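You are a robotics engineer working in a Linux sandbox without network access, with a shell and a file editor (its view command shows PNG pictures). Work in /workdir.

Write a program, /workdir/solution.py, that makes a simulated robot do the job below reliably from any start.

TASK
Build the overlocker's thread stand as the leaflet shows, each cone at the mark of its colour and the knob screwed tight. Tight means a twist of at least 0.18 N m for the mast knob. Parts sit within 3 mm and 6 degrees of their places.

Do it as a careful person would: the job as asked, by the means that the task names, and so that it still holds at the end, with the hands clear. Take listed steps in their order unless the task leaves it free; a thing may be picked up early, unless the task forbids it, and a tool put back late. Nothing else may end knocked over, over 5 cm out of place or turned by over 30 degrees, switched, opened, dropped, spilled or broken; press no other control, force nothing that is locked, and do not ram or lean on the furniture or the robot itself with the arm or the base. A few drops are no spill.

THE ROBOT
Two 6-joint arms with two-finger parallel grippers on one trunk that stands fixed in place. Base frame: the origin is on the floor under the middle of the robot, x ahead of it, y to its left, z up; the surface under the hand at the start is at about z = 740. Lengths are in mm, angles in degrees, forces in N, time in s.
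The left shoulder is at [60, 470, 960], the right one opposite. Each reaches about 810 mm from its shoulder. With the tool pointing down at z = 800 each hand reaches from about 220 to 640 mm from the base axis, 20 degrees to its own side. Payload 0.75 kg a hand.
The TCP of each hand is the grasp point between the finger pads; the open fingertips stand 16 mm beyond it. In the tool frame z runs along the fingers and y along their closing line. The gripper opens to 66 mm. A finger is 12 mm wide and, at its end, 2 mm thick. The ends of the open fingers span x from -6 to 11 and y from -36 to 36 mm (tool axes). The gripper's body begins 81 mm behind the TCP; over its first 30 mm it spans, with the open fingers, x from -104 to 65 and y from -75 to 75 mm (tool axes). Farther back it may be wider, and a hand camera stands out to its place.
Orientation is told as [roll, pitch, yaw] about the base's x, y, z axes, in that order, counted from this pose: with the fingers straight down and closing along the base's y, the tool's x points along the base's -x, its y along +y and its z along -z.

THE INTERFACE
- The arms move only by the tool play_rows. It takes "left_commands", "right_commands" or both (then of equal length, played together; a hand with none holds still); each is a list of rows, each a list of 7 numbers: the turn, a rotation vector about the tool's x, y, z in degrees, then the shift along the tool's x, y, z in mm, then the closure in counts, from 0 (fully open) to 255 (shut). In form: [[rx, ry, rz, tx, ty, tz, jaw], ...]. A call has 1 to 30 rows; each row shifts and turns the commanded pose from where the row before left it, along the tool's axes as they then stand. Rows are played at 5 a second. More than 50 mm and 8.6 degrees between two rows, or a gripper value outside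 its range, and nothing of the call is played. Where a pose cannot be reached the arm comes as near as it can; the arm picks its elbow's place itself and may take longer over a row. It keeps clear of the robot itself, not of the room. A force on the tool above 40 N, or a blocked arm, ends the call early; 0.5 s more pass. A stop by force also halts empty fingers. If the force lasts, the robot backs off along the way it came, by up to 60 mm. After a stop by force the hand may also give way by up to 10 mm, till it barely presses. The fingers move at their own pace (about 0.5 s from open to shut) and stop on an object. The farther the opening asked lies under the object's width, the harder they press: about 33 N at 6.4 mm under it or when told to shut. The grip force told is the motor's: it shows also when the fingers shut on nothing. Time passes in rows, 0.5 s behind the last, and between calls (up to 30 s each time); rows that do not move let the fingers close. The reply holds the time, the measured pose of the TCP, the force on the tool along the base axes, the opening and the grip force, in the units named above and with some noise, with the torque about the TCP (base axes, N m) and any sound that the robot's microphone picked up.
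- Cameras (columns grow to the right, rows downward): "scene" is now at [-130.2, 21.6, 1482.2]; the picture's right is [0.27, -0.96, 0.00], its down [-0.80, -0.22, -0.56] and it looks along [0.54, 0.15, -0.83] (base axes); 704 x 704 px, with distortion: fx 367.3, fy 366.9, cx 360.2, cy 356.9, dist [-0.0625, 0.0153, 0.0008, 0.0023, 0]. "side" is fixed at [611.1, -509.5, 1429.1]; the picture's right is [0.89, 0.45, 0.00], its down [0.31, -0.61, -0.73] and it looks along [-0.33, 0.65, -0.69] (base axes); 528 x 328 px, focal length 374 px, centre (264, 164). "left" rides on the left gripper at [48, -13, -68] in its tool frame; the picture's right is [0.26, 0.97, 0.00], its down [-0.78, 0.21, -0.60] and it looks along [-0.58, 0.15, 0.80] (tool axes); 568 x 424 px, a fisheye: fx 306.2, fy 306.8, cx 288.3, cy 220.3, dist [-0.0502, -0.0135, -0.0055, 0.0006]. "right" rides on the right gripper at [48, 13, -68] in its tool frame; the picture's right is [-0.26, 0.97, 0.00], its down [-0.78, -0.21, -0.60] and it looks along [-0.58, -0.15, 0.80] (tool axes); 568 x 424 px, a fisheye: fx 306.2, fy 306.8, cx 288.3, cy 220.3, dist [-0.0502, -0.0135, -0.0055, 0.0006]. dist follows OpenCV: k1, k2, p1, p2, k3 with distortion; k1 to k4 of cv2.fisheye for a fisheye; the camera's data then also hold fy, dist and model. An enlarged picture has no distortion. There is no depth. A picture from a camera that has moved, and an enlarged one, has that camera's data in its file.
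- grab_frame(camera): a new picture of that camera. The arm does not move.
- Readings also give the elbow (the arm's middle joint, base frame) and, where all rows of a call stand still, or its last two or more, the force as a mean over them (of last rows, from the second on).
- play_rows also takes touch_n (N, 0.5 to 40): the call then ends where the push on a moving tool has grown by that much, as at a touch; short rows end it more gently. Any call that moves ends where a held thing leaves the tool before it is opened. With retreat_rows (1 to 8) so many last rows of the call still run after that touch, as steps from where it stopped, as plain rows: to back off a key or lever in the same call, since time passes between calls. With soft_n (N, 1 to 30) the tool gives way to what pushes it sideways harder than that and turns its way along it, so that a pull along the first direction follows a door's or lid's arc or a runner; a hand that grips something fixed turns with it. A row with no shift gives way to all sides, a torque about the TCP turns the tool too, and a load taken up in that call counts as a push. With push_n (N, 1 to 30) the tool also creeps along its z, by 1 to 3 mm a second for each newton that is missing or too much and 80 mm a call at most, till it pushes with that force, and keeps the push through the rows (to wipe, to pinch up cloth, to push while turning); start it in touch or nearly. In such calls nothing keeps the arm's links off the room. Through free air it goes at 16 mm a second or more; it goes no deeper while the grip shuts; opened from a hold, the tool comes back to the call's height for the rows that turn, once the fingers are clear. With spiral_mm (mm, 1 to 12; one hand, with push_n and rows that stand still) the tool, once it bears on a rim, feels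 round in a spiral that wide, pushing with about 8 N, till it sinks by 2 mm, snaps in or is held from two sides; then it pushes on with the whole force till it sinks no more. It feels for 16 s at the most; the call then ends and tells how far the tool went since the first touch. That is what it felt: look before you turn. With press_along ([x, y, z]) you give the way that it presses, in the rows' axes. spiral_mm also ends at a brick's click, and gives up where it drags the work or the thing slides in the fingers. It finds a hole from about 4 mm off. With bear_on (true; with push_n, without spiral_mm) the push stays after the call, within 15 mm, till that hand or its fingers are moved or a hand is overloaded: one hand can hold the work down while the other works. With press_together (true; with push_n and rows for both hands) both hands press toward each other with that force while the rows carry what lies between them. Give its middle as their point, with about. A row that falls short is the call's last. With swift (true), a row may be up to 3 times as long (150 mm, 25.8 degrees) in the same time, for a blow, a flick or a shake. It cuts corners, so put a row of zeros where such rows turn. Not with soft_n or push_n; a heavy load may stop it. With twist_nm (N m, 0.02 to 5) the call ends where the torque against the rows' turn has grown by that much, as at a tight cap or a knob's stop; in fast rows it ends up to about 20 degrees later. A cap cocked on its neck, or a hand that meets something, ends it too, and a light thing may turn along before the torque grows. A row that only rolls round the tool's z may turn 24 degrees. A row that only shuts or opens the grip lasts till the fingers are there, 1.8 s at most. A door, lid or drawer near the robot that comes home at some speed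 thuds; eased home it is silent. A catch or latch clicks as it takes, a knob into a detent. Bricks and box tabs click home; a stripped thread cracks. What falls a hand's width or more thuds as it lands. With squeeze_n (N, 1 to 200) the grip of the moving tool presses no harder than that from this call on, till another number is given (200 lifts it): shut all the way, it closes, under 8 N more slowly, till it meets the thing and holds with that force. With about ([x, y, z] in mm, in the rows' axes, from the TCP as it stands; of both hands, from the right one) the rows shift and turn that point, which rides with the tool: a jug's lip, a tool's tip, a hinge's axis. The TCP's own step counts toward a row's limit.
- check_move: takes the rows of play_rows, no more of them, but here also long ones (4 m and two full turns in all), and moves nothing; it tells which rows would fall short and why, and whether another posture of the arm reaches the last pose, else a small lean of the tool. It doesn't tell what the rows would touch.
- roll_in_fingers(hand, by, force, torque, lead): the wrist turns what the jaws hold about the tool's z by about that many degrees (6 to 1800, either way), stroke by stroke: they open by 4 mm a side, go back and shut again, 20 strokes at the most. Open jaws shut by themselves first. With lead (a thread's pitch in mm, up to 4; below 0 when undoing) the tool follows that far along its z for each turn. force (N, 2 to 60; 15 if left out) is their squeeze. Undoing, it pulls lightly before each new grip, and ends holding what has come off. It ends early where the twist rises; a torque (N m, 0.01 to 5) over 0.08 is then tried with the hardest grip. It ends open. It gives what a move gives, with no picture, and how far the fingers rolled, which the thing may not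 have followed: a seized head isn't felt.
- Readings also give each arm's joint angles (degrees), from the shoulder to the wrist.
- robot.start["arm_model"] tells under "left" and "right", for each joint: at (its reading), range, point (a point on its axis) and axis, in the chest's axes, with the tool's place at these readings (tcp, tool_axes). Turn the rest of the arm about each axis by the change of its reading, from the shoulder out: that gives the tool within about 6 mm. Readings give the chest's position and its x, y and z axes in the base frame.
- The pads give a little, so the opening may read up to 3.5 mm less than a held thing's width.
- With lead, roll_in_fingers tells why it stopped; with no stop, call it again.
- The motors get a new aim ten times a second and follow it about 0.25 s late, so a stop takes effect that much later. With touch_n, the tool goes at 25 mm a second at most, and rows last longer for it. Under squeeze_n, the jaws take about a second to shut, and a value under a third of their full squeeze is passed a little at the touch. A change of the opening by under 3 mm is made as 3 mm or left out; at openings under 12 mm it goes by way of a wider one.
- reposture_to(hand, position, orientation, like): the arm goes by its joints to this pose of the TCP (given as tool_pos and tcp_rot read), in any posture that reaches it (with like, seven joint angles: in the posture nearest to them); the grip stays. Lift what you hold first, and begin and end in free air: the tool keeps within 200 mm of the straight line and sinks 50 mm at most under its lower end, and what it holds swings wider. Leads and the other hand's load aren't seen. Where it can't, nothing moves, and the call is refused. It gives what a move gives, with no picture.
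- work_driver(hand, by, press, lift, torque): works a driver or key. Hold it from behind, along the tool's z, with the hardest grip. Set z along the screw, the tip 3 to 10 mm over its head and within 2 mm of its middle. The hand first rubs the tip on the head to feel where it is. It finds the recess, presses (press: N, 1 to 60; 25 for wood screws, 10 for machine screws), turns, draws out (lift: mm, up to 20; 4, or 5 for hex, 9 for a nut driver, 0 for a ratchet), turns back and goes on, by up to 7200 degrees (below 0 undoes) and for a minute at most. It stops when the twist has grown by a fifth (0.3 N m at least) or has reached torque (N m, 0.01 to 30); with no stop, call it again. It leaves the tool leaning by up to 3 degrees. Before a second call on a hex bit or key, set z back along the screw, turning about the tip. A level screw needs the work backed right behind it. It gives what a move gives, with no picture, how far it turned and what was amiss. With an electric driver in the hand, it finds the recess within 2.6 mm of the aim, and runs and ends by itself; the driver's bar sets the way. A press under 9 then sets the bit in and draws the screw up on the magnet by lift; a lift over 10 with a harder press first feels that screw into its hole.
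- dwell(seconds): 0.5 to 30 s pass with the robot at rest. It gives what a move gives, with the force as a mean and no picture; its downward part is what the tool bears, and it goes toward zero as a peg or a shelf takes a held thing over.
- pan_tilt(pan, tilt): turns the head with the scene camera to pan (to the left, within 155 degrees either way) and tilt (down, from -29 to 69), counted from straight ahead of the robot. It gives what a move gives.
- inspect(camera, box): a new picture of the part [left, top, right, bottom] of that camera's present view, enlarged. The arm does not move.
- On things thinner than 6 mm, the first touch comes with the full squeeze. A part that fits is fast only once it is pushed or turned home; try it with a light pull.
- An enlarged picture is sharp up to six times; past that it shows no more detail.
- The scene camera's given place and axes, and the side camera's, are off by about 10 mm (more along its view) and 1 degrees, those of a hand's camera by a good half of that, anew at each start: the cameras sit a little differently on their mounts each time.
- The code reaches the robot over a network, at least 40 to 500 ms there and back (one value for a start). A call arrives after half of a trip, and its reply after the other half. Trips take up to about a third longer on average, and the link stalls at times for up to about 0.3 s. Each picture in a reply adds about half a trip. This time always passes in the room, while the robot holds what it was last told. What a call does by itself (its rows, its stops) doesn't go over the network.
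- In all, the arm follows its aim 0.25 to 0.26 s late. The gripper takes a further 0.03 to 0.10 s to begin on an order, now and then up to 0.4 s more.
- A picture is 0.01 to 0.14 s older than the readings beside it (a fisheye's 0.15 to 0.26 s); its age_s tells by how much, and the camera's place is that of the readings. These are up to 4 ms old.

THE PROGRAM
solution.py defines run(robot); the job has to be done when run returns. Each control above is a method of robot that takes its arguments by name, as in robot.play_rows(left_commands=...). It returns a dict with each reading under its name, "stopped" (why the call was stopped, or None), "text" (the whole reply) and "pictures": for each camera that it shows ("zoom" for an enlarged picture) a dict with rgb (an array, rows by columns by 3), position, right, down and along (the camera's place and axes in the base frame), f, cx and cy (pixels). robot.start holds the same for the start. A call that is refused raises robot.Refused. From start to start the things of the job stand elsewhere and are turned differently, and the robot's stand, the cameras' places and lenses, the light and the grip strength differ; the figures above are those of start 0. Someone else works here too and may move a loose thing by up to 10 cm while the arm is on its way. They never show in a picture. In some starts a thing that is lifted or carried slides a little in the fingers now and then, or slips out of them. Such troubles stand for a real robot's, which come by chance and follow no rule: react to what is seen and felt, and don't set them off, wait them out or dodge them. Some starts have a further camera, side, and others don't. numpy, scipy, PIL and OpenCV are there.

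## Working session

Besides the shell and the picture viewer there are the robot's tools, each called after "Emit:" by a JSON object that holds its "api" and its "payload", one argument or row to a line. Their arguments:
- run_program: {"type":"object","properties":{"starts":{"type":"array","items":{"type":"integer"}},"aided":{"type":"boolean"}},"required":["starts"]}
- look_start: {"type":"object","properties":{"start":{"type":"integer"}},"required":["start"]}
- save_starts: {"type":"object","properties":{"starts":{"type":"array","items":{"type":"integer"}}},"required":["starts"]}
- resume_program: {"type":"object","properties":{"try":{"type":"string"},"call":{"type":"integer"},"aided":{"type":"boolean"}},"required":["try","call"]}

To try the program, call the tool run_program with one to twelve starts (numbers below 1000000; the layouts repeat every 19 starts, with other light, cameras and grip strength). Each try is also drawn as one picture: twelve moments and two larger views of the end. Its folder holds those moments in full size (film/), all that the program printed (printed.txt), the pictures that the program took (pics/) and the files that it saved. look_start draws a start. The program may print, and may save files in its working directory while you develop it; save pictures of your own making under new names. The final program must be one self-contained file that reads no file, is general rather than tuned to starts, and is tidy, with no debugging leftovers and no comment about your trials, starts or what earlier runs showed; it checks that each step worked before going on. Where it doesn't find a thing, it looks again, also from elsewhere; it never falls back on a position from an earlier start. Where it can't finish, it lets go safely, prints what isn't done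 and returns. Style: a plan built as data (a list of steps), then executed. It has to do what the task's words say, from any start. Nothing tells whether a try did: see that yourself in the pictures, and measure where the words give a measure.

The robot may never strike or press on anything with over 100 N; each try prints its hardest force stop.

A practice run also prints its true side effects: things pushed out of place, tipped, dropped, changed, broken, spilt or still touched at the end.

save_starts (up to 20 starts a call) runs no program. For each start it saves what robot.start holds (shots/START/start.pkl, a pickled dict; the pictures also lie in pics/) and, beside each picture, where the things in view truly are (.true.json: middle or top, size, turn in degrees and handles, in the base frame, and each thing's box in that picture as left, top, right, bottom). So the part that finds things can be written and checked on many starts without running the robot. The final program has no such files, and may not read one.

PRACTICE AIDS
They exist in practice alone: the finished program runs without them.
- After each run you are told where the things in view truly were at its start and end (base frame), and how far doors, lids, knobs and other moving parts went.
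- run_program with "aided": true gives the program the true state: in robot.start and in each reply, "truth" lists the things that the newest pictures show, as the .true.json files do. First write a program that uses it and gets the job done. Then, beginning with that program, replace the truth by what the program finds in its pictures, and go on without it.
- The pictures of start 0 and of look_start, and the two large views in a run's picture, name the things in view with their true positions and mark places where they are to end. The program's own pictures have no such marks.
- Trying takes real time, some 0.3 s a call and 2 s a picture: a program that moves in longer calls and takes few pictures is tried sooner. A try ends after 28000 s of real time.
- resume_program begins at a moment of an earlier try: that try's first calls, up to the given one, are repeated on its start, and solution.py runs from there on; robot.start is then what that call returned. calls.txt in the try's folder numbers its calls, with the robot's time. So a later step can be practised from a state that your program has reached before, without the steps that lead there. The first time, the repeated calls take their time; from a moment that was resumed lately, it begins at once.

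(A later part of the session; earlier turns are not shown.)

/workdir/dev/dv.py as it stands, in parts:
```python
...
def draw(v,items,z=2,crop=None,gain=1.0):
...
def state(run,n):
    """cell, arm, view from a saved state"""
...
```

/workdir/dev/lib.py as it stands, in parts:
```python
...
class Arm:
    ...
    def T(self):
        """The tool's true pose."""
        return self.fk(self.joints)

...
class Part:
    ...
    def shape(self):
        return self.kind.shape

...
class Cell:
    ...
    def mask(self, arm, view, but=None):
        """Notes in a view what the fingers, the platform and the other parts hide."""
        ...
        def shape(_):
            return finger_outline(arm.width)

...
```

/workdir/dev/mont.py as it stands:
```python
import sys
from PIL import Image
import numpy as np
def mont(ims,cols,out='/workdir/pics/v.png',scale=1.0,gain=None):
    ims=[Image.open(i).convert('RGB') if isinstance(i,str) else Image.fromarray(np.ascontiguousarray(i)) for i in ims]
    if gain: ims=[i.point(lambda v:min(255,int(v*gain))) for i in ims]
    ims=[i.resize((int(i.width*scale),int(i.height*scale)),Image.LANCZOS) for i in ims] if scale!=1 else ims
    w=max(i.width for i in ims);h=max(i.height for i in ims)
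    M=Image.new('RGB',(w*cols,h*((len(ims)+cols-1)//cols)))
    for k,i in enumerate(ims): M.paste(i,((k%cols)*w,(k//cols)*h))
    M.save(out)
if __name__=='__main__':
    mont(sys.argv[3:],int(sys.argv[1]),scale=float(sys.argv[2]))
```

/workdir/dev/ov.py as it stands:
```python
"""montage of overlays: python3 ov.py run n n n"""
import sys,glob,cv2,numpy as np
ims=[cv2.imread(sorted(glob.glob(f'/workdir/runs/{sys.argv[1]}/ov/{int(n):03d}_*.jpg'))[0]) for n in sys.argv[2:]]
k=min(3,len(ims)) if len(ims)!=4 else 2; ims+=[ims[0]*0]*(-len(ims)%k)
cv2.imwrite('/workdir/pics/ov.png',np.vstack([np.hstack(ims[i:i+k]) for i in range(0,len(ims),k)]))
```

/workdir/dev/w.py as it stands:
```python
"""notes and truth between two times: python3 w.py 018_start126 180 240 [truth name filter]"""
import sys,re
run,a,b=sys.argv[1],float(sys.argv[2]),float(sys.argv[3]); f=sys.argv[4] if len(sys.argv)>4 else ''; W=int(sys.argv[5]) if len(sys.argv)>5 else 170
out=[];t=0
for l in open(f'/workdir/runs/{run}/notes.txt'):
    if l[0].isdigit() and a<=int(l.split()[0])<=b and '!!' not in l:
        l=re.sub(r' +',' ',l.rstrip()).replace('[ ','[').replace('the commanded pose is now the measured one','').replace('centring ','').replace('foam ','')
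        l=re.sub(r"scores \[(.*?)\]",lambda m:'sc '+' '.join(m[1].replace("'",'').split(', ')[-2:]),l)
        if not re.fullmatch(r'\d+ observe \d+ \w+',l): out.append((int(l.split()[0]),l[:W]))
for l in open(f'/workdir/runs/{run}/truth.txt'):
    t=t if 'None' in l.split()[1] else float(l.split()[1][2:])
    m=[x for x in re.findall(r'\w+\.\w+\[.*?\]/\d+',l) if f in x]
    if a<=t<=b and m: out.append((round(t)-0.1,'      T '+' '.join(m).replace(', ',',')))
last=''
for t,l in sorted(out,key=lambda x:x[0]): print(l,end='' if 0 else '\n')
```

```bash
cd /workdir/dev; cat fake.py; python3 w.py 018_start147 1215 1392 knob 150 | cut -c1-150 | awk 'NR<14 || NR>50'
```

```text
from dv import *
import time
KEY={'foam pad':'pad','centring insert':'insert','knob':'knob','mast':'square mast','guide bar':'bar'}
def world(st):
    s=pickle.load(open(f'../shots/{st}/start.pkl','rb')); c=Cell(types.SimpleNamespace(start=s))
    sc=c.scene=Scene(shift(true_stand(st)+[0,0,2]),list(HUES))
    for kind in [*CONES.values(),KNOBS,PADS,BARS,INSERTS,MASTS]:
        key=KEY.get(kind.name,kind.name)
        for t in truth(st):
            if (key in t['name']) or (kind.name.endswith('cone') and kind.colour in t['name'] and 'cone' in t['name']):
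                m=np.array(t['centre'])
                if kind is MASTS: T=pose(rot(-93*Z)@rot(90*Y)); T=shift(m-at(T,kind.shape.middle))@T
                elif t['tilt']>60: T=laid(sc,kind.shape,rot(80*Z)@rot(96.5*Y),m)
                elif t['tilt']:
                    d=at(inv(sc.stand),m)-BOARD_CENTRE; out=X if abs(d[0])-160>abs(d[1])-390 else -Y
                    T=laid(sc,kind.shape,rot(t['tilt']*np.cross(Z,out)),m)
                else: T=shift(m-kind.shape.middle); T[2,3]=759 if kind is BARS else 749
                sc.parts.append(Part(kind,T,2))
    return c
if __name__=='__main__':
  import sys
  for st in map(int,sys.argv[1:]):
    c=world(st); sc=c.scene; h=Handler(c); out=[]; t0=time.time()
    steps=[(PADS,y,0,70) for y in SPINDLES]+[(INSERTS,y,9,61) for y in SPINDLES]+[(CONES[k],y,9,61) for k,y in zip(HUES,SPINDLES)]+[(MASTS,0,0,30),(BARS,0,190,23),(KNOBS,0,202,11)]
    for kind,y,z,depth in steps:
        goal=sc.stand@shift((0,y,z)); s=kind.name[0].upper()+':'
        part=min((p for p in sc.parts if p.kind is kind and not p.placed),key=lambda p:size(p.middle-c.arms[0].shoulder))
        try:
            for leg in range(3):
                leg=h.plan(part,goal,depth+14)
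                if not leg: raise Setback('')
                arm,grip,via=leg
                cost=carry_plan(sc,[arm],part,part.T,goal if via is None else via,depth+14 if via is None else 35,() if via is None else kind.spare)[0]
                s+=f"{arm.side[0]}{angle(grip[:3,2],-Z)*-np.sign(grip[2,0]):.0f}({cost:.0f})"
                part.T=goal if via is None else via
                if via is None: break
        except Setback as e: s+='FAIL'; part.T=goal
        part.placed=True; out.append(s)
    print(st,' '.join(out),round(time.time()-t0))
      T mas.knob[456,155,997]/43
      T mas.knob[456,155,996]/43
1215 measure 111 knob w 28.60 moved [0. -0. 0. 0.1 0. -0. ] sc 0.96/23 0.96/23 stand 0.81/85 [-0.2 -0.1 -0.9] at [-0.4 0.4 223.1]
1215 sight 111 guide bar 0.98/96 [-0.2 -1.4 -0. 0.1 0.4 0. ]
      T mas.knob[458,156,991]/42
1217 slide 6 by 4 err [0.2 1.3 -1.6] q [0 -2 7 -4 -4 0] F [-16 15 -8]
      T mas.knob[457,154,988]/42
1218 slide 6 by 2 err [-0.2 -0.1 -1.6] q [0 2 0 1 1 1] F [-10 8 -1]
      T mas.knob[458,155,988]/42
1220 slide 3 by 8 err [0.6 0.5 7.8] q [-1 -7 -4 -1 2 1] F [15 -13 7]
1220 measure 112 knob w 28.50 moved [0. -0. 0. 0. 0.1 -0.1] sc 0.96/23 0.83/23 stand 0.88/82 [-0.1 0. 0.5] at [1.4 1.1 214.8]
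1220 sight 112 guide bar 0.97/105 [-0.1 -1.5 -0.1 0.6 0.7 0.4]
      T mas.knob[459,155,998]/43
1244 slide 6 by 4 err [-0.5 -0.8 2.2] q [1 0 -4 -1 4 1] F [18 -15 5]
      T mas.knob[456,151,988]/42
1245 slide 30 by 3 err [-0.6 -0.8 -1.3] q [1 1 1 -1 -1 2] F [13 -12 5]
      T mas.knob[456,151,991]/42
1246 slide 30 by 2 err [-0.1 -0.7 2.5] q [1 -4 2 0 -4 1] F [14 -12 2]
      T mas.knob[457,152,992]/42
1247 slide 30 by 3 err [0.7 0.1 2.6] q [-1 -4 1 0 -3 0] F [-5 3 0]
      T mas.knob[457,152,985]/32
      T mas.knob[457,152,985]/31
1249 slide 3 by 11 err [0.4 0.7 3.2] q [-1 -2 -2 1 2 -1] F [7 -6 11]
1249 measure 118 knob w 28.50 moved [0. 0. 0. -1.1 0.5 -0.5] sc 0.71/24 0.74/23 stand 0.89/85 [-0.1 -0.2 0.7] at [0.6 -2.2 210.6]
1249 sight 118 guide bar 0.95/103 [-0.8 -1.2 -0.1 0. 3.2 0.2]
      T mas.knob[456,152,998]/29
1251 slide 8 by 14 err [-0.3 0.8 -1. ] q [-1 0 2 0 0 0] F [-17 15 -8]
1252 measure 119 knob w 28.30 moved [-0.2 0.7 -0. -0.5 0.1 -0. ] sc 0.67/24 0.75/24 stand 0.79/85 [-0. 0.3 -0.4] at [-0.1 -2.1 224.9]
1252 sight 119 guide bar 0.94/90 [-0.2 -1.3 -0. 0.3 -0. 0.5]
      T mas.knob[453,156,993]/30
1253 slide 6 by 6 err [-1.6 0.5 -0.7] q [1 -4 8 -1 -4 4] F [18 -14 4]
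      T mas.knob[454,155,991]/30
1254 slide 6 by 3 err [-0.6 0.1 0.7] q [0 -2 2 0 -1 3] F [-8 6 0]
      T mas.knob[455,155,988]/30
1256 slide 30 by 2 err [0.2 -0.6 -1.2] q [0 0 1 0 -3 -1] F [4 -5 7]
      T mas.knob[455,156,987]/30
1257 slide 3 by 7 err [0.3 0.4 6.3] q [0 -4 -5 0 5 -1] F [14 -13 11]
1257 measure 120 knob w 28.30 moved [-0. 0. 0. -0.2 -0. 0.2] sc 0.59/22 0.82/22 stand 0.93/83 [0.1 -0.1 1. ] at [-1. 0.7 212.9]
1257 sight 120 guide bar 0.94/105 [0. -1.1 -0. 0.5 -0. 0.1]
      T mas.knob[455,156,999]/30
1259 slide 8 by 12 err [0.2 0.8 -0.8] q [-1 2 -2 1 3 0] F [-15 15 -8]
      T mas.knob[454,157,1001]/29
1260 measure 121 knob w 28.30 moved [-0. -0. 0. -0. -0. 0.1] sc 0.83/23 0.74/23 stand 0.81/85 [-0.2 0.2 0.4] at [-1.7 1.8 227. ]
1260 sight 121 guide bar 0.94/93 [-0.1 -1.3 -0.1 0.2 -0.3 0.2]
      T mas.knob[456,154,992]/29
1262 slide 6 by 8 err [-0.6 0.6 -2.3] q [0 6 -7 0 10 0] F [-16 14 -6]
      T mas.knob[457,154,992]/30
1263 slide 6 by 1 err [-0.2 0.4 1.4] q [0 1 -4 0 5 0] F [19 -16 5]
      T mas.knob[457,154,991]/30
1265 slide 30 by 2 err [-0.4 0.3 0.6] q [0 0 -2 0 3 0] F [19 -16 5]
      T mas.knob[459,154,987]/30
1266 slide 3 by 9 err [1.6 -0.2 5.8] q [0 -3 -6 -2 2 0] F [15 -12 11]
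1266 measure 122 knob w 28.30 moved [-0. -0. 0. -0.1 -0. 0.2] sc 0.70/23 0.70/23 stand 0.87/82 [0.1 -0.4 0.5] at [2.8 -1.7 213. ]
1266 sight 122 guide bar 0.95/105 [0.6 -1. -0.1 1.2 -1.9 0.4]
      T mas.knob[459,153,1002]/30
1268 slide 8 by 12 err [0.9 0.4 3. ] q [-1 -1 -4 -1 2 -1] F [-16 16 -8]
      T mas.knob[460,153,1005]/30
1269 measure 123 knob w 28.30 moved [-0. 0. -0. -0.3 0.1 0.3] sc 0.75/24 0.75/24 stand 0.81/83 [-0. -0.5 1.1] at [4.2 -2.2 230.4]
1269 sight 123 guide bar 0.96/72 [-0.3 -0.8 -0.2 0.3 0.6 -0.1]
      T mas.knob[459,157,993]/30
1271 slide 6 by 11 err [0.7 -0.2 -1.7] q [0 2 0 0 -2 1] F [17 -16 4]
1272 slide 6 by 2 err [0.7 -0.1 1.3] q [-1 2 -7 1 5 -3] F [17 -15 6]
      T mas.knob[458,157,990]/30
1274 slide 30 by 2 err [-0. 0.6 -1.2] q [-1 1 1 1 0 -4] F [18 -16 6]
      T mas.knob[458,158,986]/30
1275 slide 3 by 7 err [0.5 1.3 3.4] q [-1 -5 2 -1 -1 1] F [15 -12 9]
1275 measure 124 knob w 28.30 moved [-0. -0. 0. 0. -0.1 0. ] sc 0.70/23 0.70/23 stand 0.89/82 [-0.1 -0. 0.3] at [2.3 2.6 211.2]
1275 sight 124 guide bar 0.94/107 [0.1 -1.2 -0.1 0.9 -0.3 0.4]
      T mas.knob[458,158,999]/30
1277 slide 8 by 14 err [0.5 0.8 -1.1] q [-1 -2 6 0 -5 -1] F [-14 13 -8]
      T mas.knob[458,159,1000]/30
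1278 measure 125 knob w 28.30 moved [-0. -0. 0. -0.1 -0.1 0.2] sc 0.55/22 0.73/22 stand 0.85/85 [-0.2 0.2 0.1] at [2. 3.3 225. ]
1278 sight 125 guide bar 0.99/96 [-0. -1.3 -0.1 0.2 0.1 0.6]
      T mas.knob[455,158,996]/29
1280 slide 6 by 5 err [-0.9 0.5 1.1] q [1 -1 -1 -1 3 0] F [6 -3 6]
      T mas.knob[455,158,993]/29
1281 slide 6 by 4 err [-0.5 0.3 1.7] q [0 0 -3 0 4 0] F [3 -4 6]
      T mas.knob[454,158,989]/29
1282 slide 30 by 3 err [-1.1 0.4 -1.5] q [0 0 3 0 0 0] F [3 -4 3]
      T mas.knob[457,156,992]/30
1284 slide 30 by 2 err [1.1 -1.1 1.2] q [0 0 -2 0 -2 0] F [-10 8 -6]
      T mas.knob[456,157,991]/30
1285 slide 30 by 2 err [-0.1 -0.2 0.4] q [0 0 -1 0 0 0] F [6 -5 2]
      T mas.knob[456,157,986]/30
1286 slide 3 by 9 err [0.9 -0.8 4. ] q [0 -5 0 0 -4 0] F [15 -12 12]
1286 measure 126 knob w 28.30 moved [-0. -0. -0. -0. 0. -0.2] sc 0.70/23 0.65/23 stand 0.86/83 [0.1 -0.2 0.5] at [0.6 1.3 211.4]
1286 sight 126 guide bar 0.93/106 [0.3 -0.9 -0. 0.4 -0.3 0.2]
      T mas.knob[457,157,998]/30
1288 slide 8 by 14 err [0.7 0.4 -2. ] q [-1 0 4 0 -5 -1] F [-17 15 -7]
      T mas.knob[457,156,996]/30
1289 measure 127 knob w 28.30 moved [-0. -0. 0. 0. -0. 0.] sc 0.70/23 0.70/23 stand 0.80/84 [0.1 0.2 -0. ] at [1.2 0.8 221.5]
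1289 sight 127 guide bar 0.96/98 [-0.1 -1.5 -0. 0.3 0.1 0.3]
      T mas.knob[455,156,993]/30
1291 slide 6 by 3 err [0.4 -0.5 -1.3] q [0 -1 4 1 -6 -1] F [-12 11 -6]
      T mas.knob[454,157,990]/29
      T mas.knob[455,156,986]/30
1292 slide 6 by 2 err [-0.1 0.5 -1.7] q [0 0 3 -2 -1 0] F [4 -2 6]
1294 slide 3 by 8 err [1.5 -0.7 4.4] q [-1 -3 -3 1 -2 0] F [15 -12 10]
1294 measure 128 knob w 28.30 moved [-0. -0. -0. 0.1 -0. -0.1] sc 0.52/21 0.62/21 stand 0.89/84 [-0.2 0.2 0.7] at [-0.6 0.3 211.6]
1294 sight 128 guide bar 0.96/107 [0.4 -0.4 -0.1 1.3 -1. 0.2]
      T mas.knob[457,155,1001]/30
1296 slide 8 by 13 err [2. -0.4 1.2] q [-1 4 -9 0 4 -1] F [-16 14 -8]
      T mas.knob[457,155,1003]/30
1297 measure 129 knob w 28.30 moved [-0. -0. -0. -0.1 0. 0.2] sc 0.67/24 0.67/24 stand 0.85/85 [-0.2 0.1 -0.1] at [1.3 -1. 228.4]
1297 sight 129 guide bar 0.98/83 [-0.3 -1.5 -0.2 0.3 0.3 -0.1]
      T mas.knob[455,155,994]/30
1299 slide 6 by 9 err [1.2 0.2 -1.2] q [-1 1 1 -1 -3 0] F [4 -3 6]
      T mas.knob[454,154,993]/30
1300 slide 6 by 2 err [0.7 -0.3 1.9] q [0 1 -5 -1 3 1] F [11 -10 2]
1301 slide 30 by 3 err [0.7 -0.3 2.4] q [0 1 -6 -1 4 0] F [18 -14 6]
      T mas.knob[454,154,990]/30
1302 slide 30 by 3 err [0. -0.1 -0.6] q [0 0 1 -1 -1 0] F [17 -15 6]
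      T mas.knob[454,154,987]/30
1304 slide 3 by 8 err [0.4 -0.6 5. ] q [0 -6 0 -1 -3 1] F [13 -11 12]
1304 measure 130 knob w 28.30 moved [-0.1 8.5 -0. 2.8 0.4 -2.7] sc 0.61/23 0.82/22 stand 0.94/83 [0.2 0.1 1.3] at [-1.3 1.1 214.3]
1304 sight 130 guide bar 0.96/104 [0.6 -0.4 -0.1 1. -1.3 -0.3]
      T mas.knob[455,154,999]/30
      T mas.knob[455,153,999]/30
1306 slide 8 by 11 err [1.2 -0.2 1. ] q [0 0 -2 -1 -2 -1] F [-16 15 -8]
1306 measure 131 knob w 28.30 moved [-0. 0. 0. -0.1 0.1 0.1] sc 0.73/22 0.73/22 stand 0.85/88 [-0.2 0.3 -0.2] at [-0.4 0.2 226.9]
1306 sight 131 guide bar 0.96/85 [-0.4 -1.4 -0.2 0.4 0.1 -0.3]
      T mas.knob[454,151,992]/38
1309 slide 6 by 6 err [-0.9 -0.3 -0.3] q [2 -2 4 -2 -3 1] F [17 -14 5]
      T mas.knob[454,152,989]/38
1310 slide 6 by 3 err [-1. 0.5 -0.3] q [0 -2 4 1 -2 0] F [2 -3 7]
      T mas.knob[456,151,986]/38
1311 slide 30 by 1 err [0.3 -0.5 -1.6] q [0 3 -2 0 0 1] F [-5 4 0]
      T mas.knob[455,152,986]/38
1312 slide 3 by 7 err [-0.3 -0.1 6. ] q [0 -5 -3 0 2 2] F [15 -13 8]
1312 measure 132 knob w 28.30 moved [-0.1 -0. 0. 0. 0. -0. ] sc 0.78/23 0.83/23 stand 0.91/81 [-0.1 -0.1 1.5] at [-0.3 -2.2 213.1]
1312 sight 132 guide bar 0.94/82 [-0.8 -1.2 -0.2 -0.2 1.8 -0.9]
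      T mas.knob[455,152,994]/38
1314 slide 8 by 12 err [0. 0.9 -4.3] q [-1 1 7 1 -6 0] F [-4 3 -8]
1315 measure 133 knob w 28.30 moved [-0.1 0. 0. 0. -0. -0. ] sc 0.83/23 0.83/23 stand 0.84/82 [-0.2 0.4 0.5] at [-1.1 -2. 221.7]
1315 sight 133 guide bar 0.94/81 [-0.5 -0.9 -0.2 0.4 0.1 -0.5]
      T mas.knob[458,153,992]/38
1317 slide 6 by 4 err [0.3 0.2 -0.6] q [-1 0 0 1 -1 0] F [-16 11 -6]
      T mas.knob[458,153,989]/38
1318 slide 6 by 2 err [0.3 0.6 -0.3] q [0 1 -1 -1 2 1] F [14 -10 4]
      T mas.knob[457,153,986]/39
1320 slide 3 by 9 err [0.1 0.3 6.2] q [-1 -6 -1 1 0 0] F [6 -4 5]
1320 measure 134 knob w 28.30 moved [-0.1 0. 0. -0.1 0. 0. ] sc 0.74/23 0.74/23 stand 0.92/78 [0.2 0.5 1.8] at [2. -1.3 212.5]
1320 sight 134 guide bar 0.96/83 [-1.3 -1.3 -0.1 0.8 1.9 -1.2]
      T mas.knob[458,154,997]/38
1322 slide 8 by 13 err [0.8 0.6 -1.2] q [-1 1 0 -1 0 1] F [-6 6 -7]
      T mas.knob[457,154,998]/38
1323 measure 135 knob w 28.30 moved [-0.1 0. 0. -0. -0. 0.1] sc 0.83/23 0.77/22 stand 0.90/79 [0.1 0.6 1.7] at [1.8 -0.8 224.9]
1323 sight 135 guide bar 0.94/69 [-0.5 -0.4 -0.2 0.4 -0.8 -1.1]
1323 PRINT knob: the knob does not go in
      T mas.knob[458,154,998]/39
      T mas.knob[458,154,1001]/39
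1326 slide 12 by 2 err [0.6 0.4 1.3] q [-2 1 -3 4 3 -1] F [-13 10 -8]
      T mas.knob[305,328,792]/38
      T mas.knob[304,325,792]/39
1332 measure 136 knob w 28.30 moved [-0. 0. 0. 0. 0.2 -0. ] sc 0.74/23 0.75/24 stand 1.00/6 [1.4 0.1 0.8] at [-151.1 168.4 20. ]
1332 sight 136 guide bar 0.00/0 [0. 0. -10. -7. -7. 0.]
      T mas.knob[307,326,771]/38
1334 slide 12 by 23 err [-1.2 -2.7 0. ] q [1 -1 3 14 -4 -7] F [-3 1 5]
      T mas.knob[306,326,762]/40
1336 slide 4 by 10 err [-1.8 -2.5 0.4] q [-1 0 1 17 2 -11] F [-9 5 14]
      T mas.knob[307,326,762]/43
      T mas.knob[308,319,762]/43
1338 slide 8 by 20 err [-0.5 -4.1 1.7] q [2 -3 1 14 -2 -7] F [-2 0 -10]
      T mas.knob[308,319,762]/42
1340 PLAN knob 0 left from [-147. 169. -1.] tilt 0 None
1346 observe 137 left target [11.7 2.8 -0.1 3.4 3.5 1.4]
1346 picked False knob w 65.90 grip 0.10
1346 PLAN knob 0 left from [-148. 164. -0.] tilt 15 [0. 0. 1. -150. 170. -14.3]
1350 observe 138 left target [-0.2 0.1 0.3 0.4 0.6 -0.1]
1353 slide 20 by 56 err [-2.2 -1.3 -1. ] q [1 1 1 8 -2 -2] F [2 -2 6]
1354 slide 30 by 4 err [-2.3 -0.9 -1.2] q [1 2 0 8 2 -2] F [-8 5 5]
1356 slide 30 by 3 err [1.1 -0.7 1.4] q [-2 -3 0 3 -1 -1] F [3 -4 -7]
1357 slide 5 by 12 err [0.2 -1.9 -0. ] q [1 1 -2 3 0 2] F [3 -2 6]
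1358 slide 30 by 2 err [0.2 -1.7 0.3] q [2 0 -2 2 0 0] F [7 -6 -9]
1359 slide 30 by 2 err [-1. -0.6 -0. ] q [2 0 0 1 2 0] F [5 -4 -5]
      T mas.knob[306,315,762]/43
1361 picked True knob w 31.00 grip 18.20
      T mas.knob[307,314,797]/43
1362 slide 12 by 35 err [0.7 -1.8 0.7] q [1 0 -2 2 0 -1] F [-3 1 -10]
      T mas.knob[307,324,793]/55
      T mas.knob[308,324,793]/55
1365 measure 139 knob w 31.00 moved [0. -0.1 -0. -0.6 0.5 -0.2] sc 0.57/30 0.48/31 stand 1.00/29 [1. -0.3 -0.1] at [-147.5 168.3 20.7]
1365 sight 139 guide bar 0.00/0 [-0. 0. -10. -7. -7. 0.]
      T mas.knob[304,325,766]/55
1367 slide 12 by 27 err [-0.5 1.2 0.1] q [1 -1 2 -4 0 6] F [-1 0 4]
      T mas.knob[306,323,764]/69
1369 slide 4 by 10 err [2.2 -1.2 5.3] q [1 -8 -3 -3 7 3] F [-7 7 16]
      T mas.knob[306,309,763]/90
      T mas.knob[308,307,763]/90
1372 slide 8 by 20 err [2.1 -2.3 0.2] q [0 3 -7 3 3 0] F [-2 2 -10]
1373 PLAN knob 0 left from [-148. 168. -2.] tilt 0 None
1376 observe 140 left knob:LOST[-148. 168. -2.]/0 target [-0. -0. -0. -0. -0.1 -0. ]
1376 picked False knob w 65.90 grip 0.10
1380 observe 141 left knob:found[-148. 152. -0.]/89
1386 PRINT knob: no way to carry it
1392 PRINT knob: no way to carry it
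```

```bash
cd /workdir/dev; python3 w.py 018_start147 1165 1213 knob 150 | cut -c1-150; python3 ov.py 018_start147 108 110 119 135 141
```

```text
1165 slide 4 by 4 err [-2. 1.5 2.1] q [0 -10 13 0 -7 -1] F [18 -14 4]
1168 slide 8 by 20 err [0.1 0.1 1.2] q [-1 -4 5 1 -6 -1] F [-7 6 -8]
1170 sight 105 guide bar 0.96/117 [-0.1 -1.6 -0.1 -0.2 0.2 -0.1]
1170 confirm True guide bar
1170 STEP 14 call 699
1170 PLAN knob 0 left from [-148. 179. -5.] tilt 0 None
1176 observe 106 left target [0.2 -0.3 0.4 2.5 -4.9 0.5]
1179 slide 20 by 57 err [-2.7 -1.8 0.8] q [1 -4 4 13 -2 -14] F [-7 4 4]
1180 slide 30 by 6 err [-1.4 -2.6 1.1] q [2 -3 1 12 0 -13] F [-8 4 4]
1182 slide 30 by 3 err [-0.1 -2.1 -0. ] q [1 0 0 8 -3 -10] F [-9 6 2]
1183 slide 5 by 10 err [-1. -1.4 0.8] q [2 -2 1 3 0 -3] F [1 1 5]
1184 slide 30 by 2 err [-1.3 -1.1 -0.3] q [2 0 1 5 -1 -6] F [-6 3 6]
1185 slide 30 by 2 err [0.8 -1.3 0.5] q [2 0 -1 -1 -1 -2] F [-1 2 -8]
      T mas.knob[309,328,759]/0
1187 picked True knob w 29.10 grip 19.10
      T mas.knob[313,326,801]/2
1188 slide 12 by 35 err [4. -1.7 7. ] q [-1 -14 0 0 -3 -2] F [-2 0 -9]
      T mas.knob[460,161,999]/2
      T mas.knob[462,165,998]/3
      T mas.knob[462,165,999]/3
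1194 measure 107 knob w 29.10 moved [-0. -0. -0. 0.1 0.3 -1. ] sc 0.96/24 0.96/23 stand 0.82/83 [-0.7 0.3 -0.5] at [5.2 9.6 226.6]
1194 sight 107 guide bar 0.98/92 [-0.1 0.3 -0.1 -0.5 -0.1 0.8]
      T mas.knob[459,160,995]/2
1196 slide 6 by 13 err [3.6 5. 3.3] q [-5 0 -6 -6 6 5] F [20 -16 6]
      T mas.knob[458,158,993]/2
1197 slide 6 by 9 err [2.4 2.9 4.2] q [-2 0 -8 -5 7 5] F [7 -6 6]
      T mas.knob[456,157,988]/1
1198 slide 30 by 6 err [0.5 2.2 -0. ] q [-2 -1 1 -1 2 5] F [13 -10 6]
      T mas.knob[457,156,986]/1
1199 slide 30 by 2 err [0.8 1.2 -2.1] q [-1 1 3 0 -2 3] F [-15 13 -6]
      T mas.knob[455,156,993]/1
1200 slide 30 by 3 err [-1.4 1.3 5.1] q [0 -7 3 -1 1 3] F [14 -11 2]
      T mas.knob[455,157,982]/43
1202 slide 3 by 14 err [-0.3 1.9 -1.4] q [0 -4 9 -3 -5 4] F [3 -2 11]
1202 measure 108 knob w 28.80 moved [0.1 -0.8 0. 2.1 0. -3.3] sc 0.70/23 0.82/22 stand 0.92/86 [0. 0.3 1.1] at [-1.5 3.9 208.5]
1202 sight 108 guide bar 0.93/107 [1.9 -0.9 -0.1 1.8 -5.8 -0.2]
      T mas.knob[457,157,994]/43
1205 slide 8 by 16 err [1.8 0. -4.1] q [-1 5 0 -2 -3 1] F [-17 14 -7]
      T mas.knob[457,158,994]/43
1206 measure 109 knob w 28.60 moved [0. -0. 0. 0. 0. -0.] sc 0.82/22 0.82/22 stand 0.88/86 [-0.3 -0. 0.8] at [-0.1 4.3 221.2]
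1206 sight 109 guide bar 0.99/106 [-0. -1.7 -0.1 -0. 0.5 0.2]
      T mas.knob[458,155,989]/43
1207 slide 6 by 4 err [1.6 1.3 -4.1] q [-2 3 2 0 -3 2] F [-16 15 -7]
      T mas.knob[456,156,989]/43
1208 slide 6 by 2 err [-0.5 2.1 -1.3] q [0 -3 8 -3 -3 2] F [20 -16 6]
      T mas.knob[457,154,988]/43
1210 slide 30 by 2 err [0.5 1. -0.2] q [0 -3 5 -2 -4 -1] F [-15 14 -6]
      T mas.knob[457,153,988]/43
1211 slide 30 by 1 err [0.7 0. -0.4] q [0 3 -5 -1 4 -1] F [-16 15 -6]
      T mas.knob[456,154,988]/43
1212 slide 3 by 8 err [0.1 -0.1 7.5] q [0 -5 -6 -1 5 -1] F [17 -14 10]
1212 measure 110 knob w 28.60 moved [0.1 -0.9 0. -0.9 0.1 0.5] sc 0.83/23 0.96/23 stand 0.85/87 [-0.4 -0.1 -0.8] at [-0.3 -0.5 215.2]
1212 sight 110 guide bar 0.98/105 [0.4 -1.5 -0. -1.4 -0.6 1. ]Traceback (most recent call last):
  File "/workdir/dev/ov.py", line 3, in <module>
    ims=[cv2.imread(sorted(glob.glob(f'/workdir/runs/{sys.argv[1]}/ov/{int(n):03d}_*.jpg'))[0]) for n in sys.argv[2:]]
                    ~~~~~~~~~~~~~~~~~~~~~~~~~~~~~~~~~~~~~~~~~~~~~~~~~~~~~~~~~~~~~~~~~~~~~~~^^^
IndexError: list index out of range
```

View /workdir/pics/ov.png

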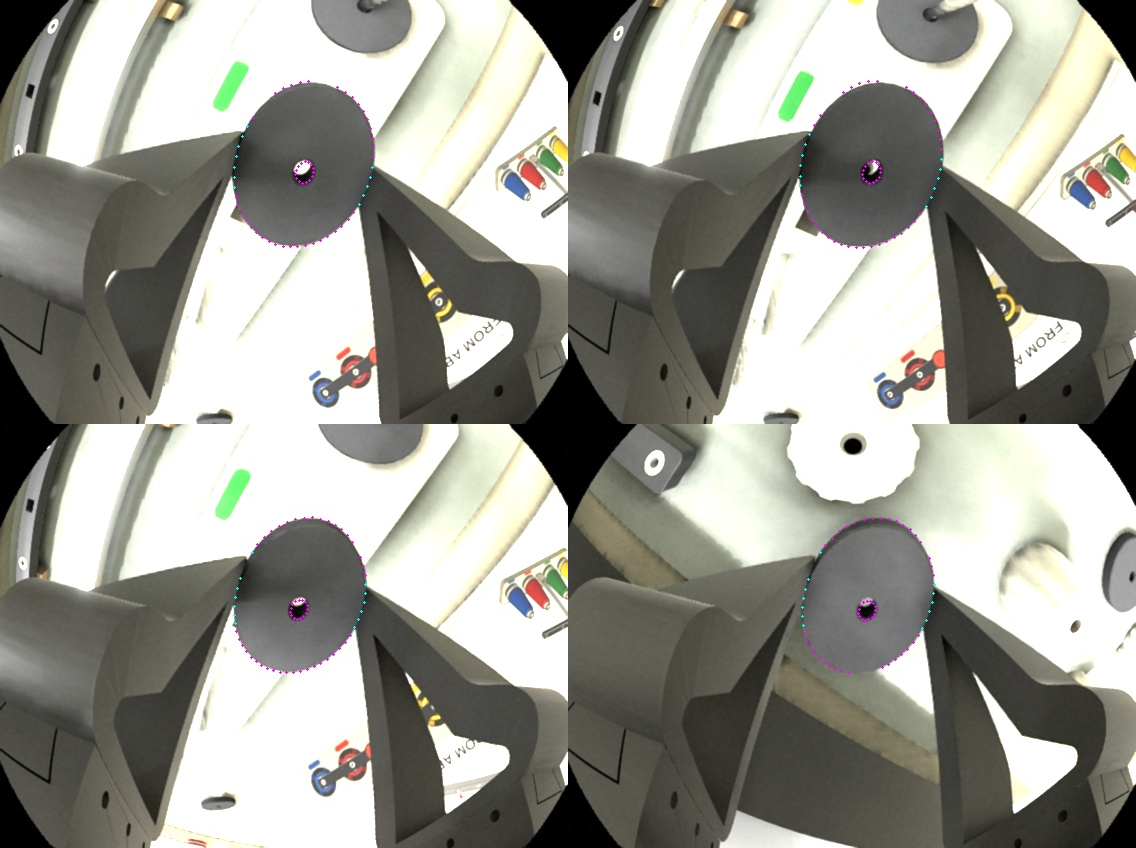

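```bash
cd /workdir/dev; ls ../runs/018_start147/ov | tail -30 | tr '\n' ' '; ls ../runs/018_start147/pics | wc -l; cat devlog.py
```

```text
133_placed.jpg 134.pkl 134_held.jpg 134_placed.jpg 135.pkl 135_held.jpg 135_placed.jpg 136.pkl 136_held.jpg 136_placed.jpg 137.pkl 137_target.jpg 138.pkl 138_target.jpg 139.pkl 139_held.jpg 139_placed.jpg 140.pkl 140_target.jpg 141.pkl 142.pkl 143.pkl 144.pkl 145.pkl 146.pkl 147.pkl 148.pkl 149.pkl 150.pkl start.pkl 308
"""Development logging: wraps the program's functions and writes notes and overlays."""
import numpy as np, pickle, time, cv2, os, functools
np.set_printoptions(linewidth=200,suppress=True,precision=1)
class Log:
    def __init__(s,c,G): s.c,s.G=c,G; s.f=open('notes.txt','w'); s.n=0; s.pics=[]; s.t=0; s.calls=0; os.makedirs('ov',exist_ok=True)
    def note(s,*a):
        s.t=max(a_.reply['time'] for a_ in s.c.arms)
        s.f.write(f'{s.t:.0f} '+' '.join(f'{x:.2f}' if isinstance(x,(float,np.floating)) else str(x) for x in a)+'\n'); s.f.flush()
    def close(s):
        s.note('cpu',time.process_time()); s.f.close()
def attach(c,G):
    D=Log(c,G); at,inv,gap=G['at'],G['inv'],G['gap']
    def overlay(view,shape,T,name):
        im=np.clip(view.rgb*min(2,150/np.median(view.rgb)),0,255).astype(np.uint8).copy()
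        P=at(T,shape(at(inv(T),view.eye))[:,:3])
        for u,o in zip(view.project(P),view.shows(P)):
            if np.abs(u).max()<3000: cv2.circle(im,tuple(map(int,u.round())),1,(255,0,255) if o else (0,255,255),-1)
        cv2.imwrite(f'ov/{D.n:03d}_{name}.jpg',im[:,:,::-1])
    D.overlay=overlay
    def wrap(cls,name,after=None,before=None):
        if not hasattr(cls,name): return
        f=getattr(cls,name)
        @functools.wraps(f)
        def g(*a,**k):
            b=before(*a,**k) if before else None
            try: r=f(*a,**k)
            except G['Setback'] as e:
                if not getattr(e,'told',0): D.note('!!',name,e); e.told=1
                raise
            if after: after(r,b,*a,**k)
            return r
        setattr(cls,name,g)
    D.wrap=wrap
    Cell,Arm,Handler=G['Cell'],G['Arm'],G['Handler']
    def pic(r,b,c,arm,*a,**k):
        D.n+=1; D.view=r; D.arm=arm
    wrap(Cell,'picture',pic)
    # keep the raw pictures and the state that goes with them
    V=G['View']; vi=V.__init__
    def vinit(s,picture,*a,**k): vi(s,picture,*a,**k); s.raw=picture
    V.__init__=vinit
    def keep(tag,arm):
        sc=c.scene
        pickle.dump(dict(tag=tag,raw=D.view.raw,side=arm.side,q=arm.q,width=arm.width,offsets=arm.offsets,mount=arm.mount,white=c.whites.get(arm),stand=sc.stand,colours=sc.colours,
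          parts=[(p.kind.name,p.T,p.sure,p.placed,p.holder is not None,p.held) for p in sc.parts]),open(f'ov/{D.n:03d}.pkl','wb'))
    pickle.dump({k:v for k,v in c.robot.start.items() if k!='truth'},open('ov/start.pkl','wb'))
    of=G['fit']
    def fit(views,shape,T,*a,**k):
        r=of(views,shape,T,*a,**k); D.fits.append((r,shape,T)); del D.fits[:-30]; return r
    D.fits=[]; G['fit']=fit
    def obs(r,b,c,arm,target=None):
        keep('observe',arm)
        ch=[f"{p.kind.name}:{'found' if p.sure else 'LOST'}{at(inv(c.scene.stand),p.middle).round()}/{G['angle'](p.T[:3,2],G['Z']):.0f}" for p,(s,T) in zip(c.scene.parts,b) if bool(p.sure)!=bool(s) or (T is not None and np.abs(T-p.T)[:3,3].max()>6)]
        D.note('observe',D.n,arm.side,*ch,*(['target',gap(b[c.scene.parts.index(target)][1],target.T)] if target else []))
        if target: c.mask(arm,r,target); overlay(r,target.shape.outline,target.T,'target')
    wrap(Cell,'observe',obs,lambda c,*a,**k:[(p.sure,p.T) for p in c.scene.parts])
    def meas(r,b,h,arm,*a,**k):
        p=arm.load; keep('measure',arm); fs=D.fits[:-1]; st=D.fits[-1]
        D.note('measure',D.n,p.kind.name,'w',arm.width,'moved',np.r_[G['rotvec'](p.held[:3,:3]@b[:3,:3].T),p.held[:3,3]-b[:3,3]],'scores',[f'{f[0].score:.2f}/{f[0].count}' for f in fs],'stand',f'{st[0].score:.2f}/{st[0].count}',gap(st[2],st[0].T)[3:],'at',(inv(c.scene.stand)@arm.T@p.held)[:3,3])
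        c.mask(arm,D.view,p); overlay(D.view,p.kind.outline_in_hand(p.held,arm.width),arm.T@p.held,'held')
    def bmeas(h,arm,*a,**k): D.fits.clear(); return arm.load.held
    wrap(Handler,'measure',meas,bmeas)
    def slide(r,b,arm,goal,step=30,*a,**k):
        if step!=25: D.note('    slide',step,'by',round(float(np.linalg.norm(goal[:3,3]-b[:3,3]))),'err',arm.T[:3,3]-goal[:3,3],'q',(10*(arm.joints-arm.ik(goal,False))).round().astype(int),'F',arm.force.round().astype(int))
    wrap(Arm,'slide',slide,lambda arm,*a,**k:arm.T)
    def sight(r,b,h,arm,part,T,*a):
        keep('sight',arm); D.note('sight',D.n,part.kind.name,f'{r.score:.2f}/{r.count}',gap(T,r.T)); overlay(D.view,part.shape.outline,r.T,'placed')
    wrap(G['Fitter'],'sight',sight)
    wrap(G['Fitter'],'confirm',lambda r,b,h,part,*a:D.note('confirm',r,part.kind.name))
    wrap(Arm,'roll',lambda r,b,arm,to,step,**k:D.note('    roll',to,step,'q5',arm.q[5],'Tz',arm.reply[arm.side+'_ft_torque'][2]) if step<20 else None)
    wrap(G['Fitter'],'choose',lambda r,b,h,loose,step:D.note('PLAN',step.kind.name,step.y,r[1].side,'from',at(inv(c.scene.stand),r[0].middle).round(),'tilt',round(G['angle'](r[2][:3,2],-G['Z'])),None if r[3] is None else (inv(c.scene.stand)@r[3])[:3,2:].T.round(1).ravel()))
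    wrap(Handler,'pick',lambda r,b,h,arm,part,*a:D.note('picked',r,part.kind.name,'w',arm.width,'grip',arm.grip))
    def play(r,b,arm,*a,**k):
        if r: D.note('STOP',arm.side,r)
        if 'short' in arm.reply['text'] or 'sound' in arm.reply['text'].lower() or 'heard' in arm.reply['text']: D.note('TEXT',[l for l in arm.reply['text'].split('\n') if 'short' in l or 'sound' in l.lower() or 'heard' in l])
    wrap(Arm,'play',play)
    for n in ('hover','mate','set_down','carry'): wrap(Handler,n)
    return D
```

```bash
cd /workdir/dev; cat > t22.py <<'E'
from dv import *
ims=[]
for n in (107,108,110,119,128,135):
    c,a,v=state('018_start147',n); p=a.load; c.mask(a,v,p)
    ims.append(draw(v,[(p.shape.outline,a.T@p.held)],z=3,crop=50)[:400,:420])
H=max(i.shape[0] for i in ims); W=max(i.shape[1] for i in ims); ims=[np.pad(i,((0,H-i.shape[0]),(0,W-i.shape[1]),(0,0))) for i in ims]
Image.fromarray(np.vstack([np.hstack(ims[:3]),np.hstack(ims[3:])])).save('../pics/k.png')
E
python3 t22.py; cat ../src/b_vision.py | sed -n 60,236p
```

```text
    def soft(self, blur):
        if blur not in self.softened:
            self.softened[blur] = cv2.GaussianBlur(self.rgb, (0, 0), blur)
        return self.softened[blur]

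    def silhouette(self, points, margin=0):
        mask = np.zeros(self.depth.shape, np.uint8)
        points = points[at(inv(self.T), points)[:, 2] > 5]
        if len(points):
            hull = cv2.convexHull(self.project(points).round().astype(np.int32))
            cv2.polylines(cv2.fillConvexPoly(mask, hull, 1), [hull], True, 1, 2 * margin + 1)
        return mask > 0

    def uncover(self):
        self.depth = np.full((self.height, self.width), np.inf, np.float32)
        if self.fisheye:
            v, u = np.ogrid[:self.height, :self.width]
            self.depth[np.hypot(u - self.centre[0], v - self.centre[1]) > 0.96 * self.f[0]] = 0

    def cover(self, points, distance=None, margin=3):
        """Notes that the hull of these points hides what lies behind it."""
        mask = self.silhouette(points, margin)
        distance = size(points.mean(0) - self.eye) if distance is None else distance
        self.depth[mask] = np.minimum(self.depth[mask], distance)

    def shows(self, points, margin=3):
        pixels = self.project(points)
        inner = np.clip(pixels, margin, [self.width - 1 - margin, self.height - 1 - margin])
        depth = self.depth[inner[..., 1].astype(int), inner[..., 0].astype(int)]
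        return (pixels == inner).all(-1) & (np.linalg.norm(points - self.eye, axis=-1) < depth)

    def normals(self, points, tangents):
        """Where outline points lie in the picture, and the direction to their left there."""
        pixels = self.project(points)
        along = unit(self.project(points + 0.2 * tangents) - pixels)
        return pixels, np.stack([along[..., 1], -along[..., 0]], -1)

    def edges(self, pixels, normals, contrast, reach):
        """The offset of the best edge within reach along each normal, and how far to trust it."""
        step = max(0.5, reach / 20)
        offsets = np.arange(-reach - 2 * step, reach + 2.1 * step, step)
        across = pixels[:, None] + normals[:, None] * offsets[None, :, None]
        along = normals[:, None, ::-1] * [1.2, -1.2]
        profile = sum(self.sample(across + k * along) for k in (-1, 0, 1)) / 3
        response = strength((profile[:, 2:] - profile[:, :-2]) / (2 * step), contrast[:, None])
        before, here, after = response[:, :-2], response[:, 1:-1], response[:, 2:]
        offsets = offsets[2:-2]
        merit = np.sqrt(np.maximum(here, 0)) * np.exp(-0.5 * (offsets / reach) ** 2)
        merit *= (here >= before) & (here >= after)
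        best = np.arange(len(pixels)), merit.argmax(1)
        bend = np.minimum(before[best] - 2 * here[best] + after[best], -1e-6)
        exact = offsets[best[1]] + step * np.clip(0.5 * (before[best] - after[best]) / bend, -1, 1)
        return exact, np.clip((here[best] / self.grain - 2) / 6, 0, 1) * (merit[best] > 0)


def strength(slope, contrast):
    """How strongly a change of colour has the expected contrast, or any if none is expected."""
    return np.where(contrast.any(-1), (slope * contrast).sum(-1), np.linalg.norm(slope, axis=-1) / 1.7)


# An outline is an array with a row for each point: its place, its tangent, and the weights
# of red, green and blue by which the picture is brighter to its left than to its right.

def outline(points, tangents, contrast):
    return np.c_[points, np.broadcast_to(tangents, points.shape), np.broadcast_to(contrast, points.shape)]


def line(a, b, count, contrast=ANY, margin=0.1):
    a, b = np.array(a, float), np.array(b, float)
    shares = np.linspace(margin, 1 - margin, count)[:, None]
    return outline(a + (b - a) * shares, unit(b - a), contrast)


def ring(count, start=0, sweep=360):
    a = np.radians(start + sweep * (np.arange(count) + 0.5) / max(count, 1))
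    return np.c_[np.cos(a), np.sin(a), np.zeros(count)]


def arc(centre, radius, count, contrast=ANY, start=0, sweep=360):
    radial = ring(count, start, sweep)
    return outline(np.asarray(centre) + radius * radial, np.cross(Z, radial), contrast)


def rectangle(centre, half, counts, contrast=ANY, radius=0, corner_count=0):
    """A level rectangle with round corners; counts are the points along its x and y sides."""
    pieces = []
    for quarter, signs in enumerate([(1, 1), (-1, 1), (-1, -1), (1, -1)]):
        corner = centre + np.r_[np.multiply(signs, np.subtract(half, radius)), 0]
        side = quarter % 2
        start = corner + radius * level(90 * quarter + 90)
        end = start + 2 * (half[side] - radius) * level(90 * quarter + 180)
        pieces += [line(start, end, counts[side], contrast),
                   arc(corner, radius, corner_count, contrast, 90 * quarter, 90)]
    return np.vstack(pieces)


def flanks(eye, centre, lower, upper, count, contrast=ANY):
    """The two silhouette lines of an upright frustum between two (height, radius) pairs."""
    (z0, r0), (z1, r1) = lower, upper
    e = eye - centre
    cosine = (r0 + (r1 - r0) * (e[2] - z0) / (z1 - z0)) / max(size(e[:2]), 1e-6)
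    if abs(cosine) >= 0.98:
        return np.zeros((0, 9))
    pieces = []
    for sign in (1, -1):
        radial = level(heading(e) + sign * np.degrees(np.arccos(cosine)))
        ends = [centre + r0 * radial + z0 * Z, centre + r1 * radial + z1 * Z]
        pieces.append(line(*ends[::sign], count, contrast))
    return np.vstack(pieces)


@dataclass
class Fit:
    T: np.ndarray
    score: float = 0.0
    count: int = 0
    information: np.ndarray = None

    def good(self, score=0.55, count=20):
        return self.score >= score and self.count >= count


def fit(views, shape, T, spread, reach, pivot=None, noise=0.5):
    """Moves a thing from the pose T until its outline lies on the edges in the views.

    shape gives the outline for an eye in the thing's own frame. spread is how far the pose
    may be off (three turns, three shifts) in the axes of pivot, by default the thing's own.
    Edges are sought within reach pixels at first, and then ever nearer.
    """
    pivot = T if pivot is None else pivot
    local = inv(pivot) @ T
    prior = np.diag(1 / np.square(spread))
    x, information, score, count = np.zeros(6), np.zeros((6, 6)), 0.0, 0
    for reach in np.geomspace(reach, 4 * noise, 3 + int(2.5 * np.log(max(1, reach / 4 / noise)))):
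        now, matches = pivot @ nudge(x) @ local, []
        for view in views:
            rows = shape(at(inv(now), view.eye))
            rows = rows[view.shows(at(now, rows[:, :3]))]
            if len(rows):
                pixels, normals = view.normals(at(now, rows[:, :3]), rows[:, 3:6] @ now[:3, :3].T)
                offsets, weight = view.edges(pixels, normals, rows[:, 6:], reach)
                matches.append((view, rows[:, :3], pixels + normals * offsets[:, None], normals, weight))
        if not matches:
            return Fit(T)
        weight = np.concatenate([match[4] for match in matches])

        def misses(x):
            moved = pivot @ nudge(x) @ local
            return np.concatenate([((view.project(at(moved, points)) - pixels) * normals).sum(1)
                                   for view, points, pixels, normals, _ in matches])

        miss, J = jacobian(misses, x)
        for _ in range(4):
            trust = weight / (1 + (4 * miss / reach) ** 2) / (reach / 2) ** 2
            information = J.T @ (J * trust[:, None])
            step = -np.linalg.solve(information + prior, J.T @ (trust * miss) + prior @ x)
            x, miss = x + step, miss + J @ step
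        score, count = float(np.mean((np.abs(miss) < 2.5 * noise) & (weight > 0.1))), len(miss)
    return Fit(pivot @ nudge(x) @ local, score, count, information)


def best_shift(view, shape, T, shifts, blur=1.5):
    """Of the pose T moved by each of the shifts, the one whose outline meets most edges."""
    rows = shape(at(inv(T), view.eye))
    if not len(rows):
        return Fit(T)
    points = at(T, rows[:, :3])
    normals = blur * view.normals(points, rows[:, 3:6] @ T[:3, :3].T)[1]
    points = points + shifts[:, None]
    pixels, shown = view.project(points), view.shows(points)
    slope = view.sample(pixels + normals, view.soft(blur)) - view.sample(pixels - normals, view.soft(blur))
    merit = np.where(shown, np.tanh(strength(slope, rows[:, 6:]) / 16), 0.15).mean(1)
    best = merit.argmax()
    return Fit(shift(shifts[best]) @ T, float(merit[best]), int(shown[best].sum()))
```

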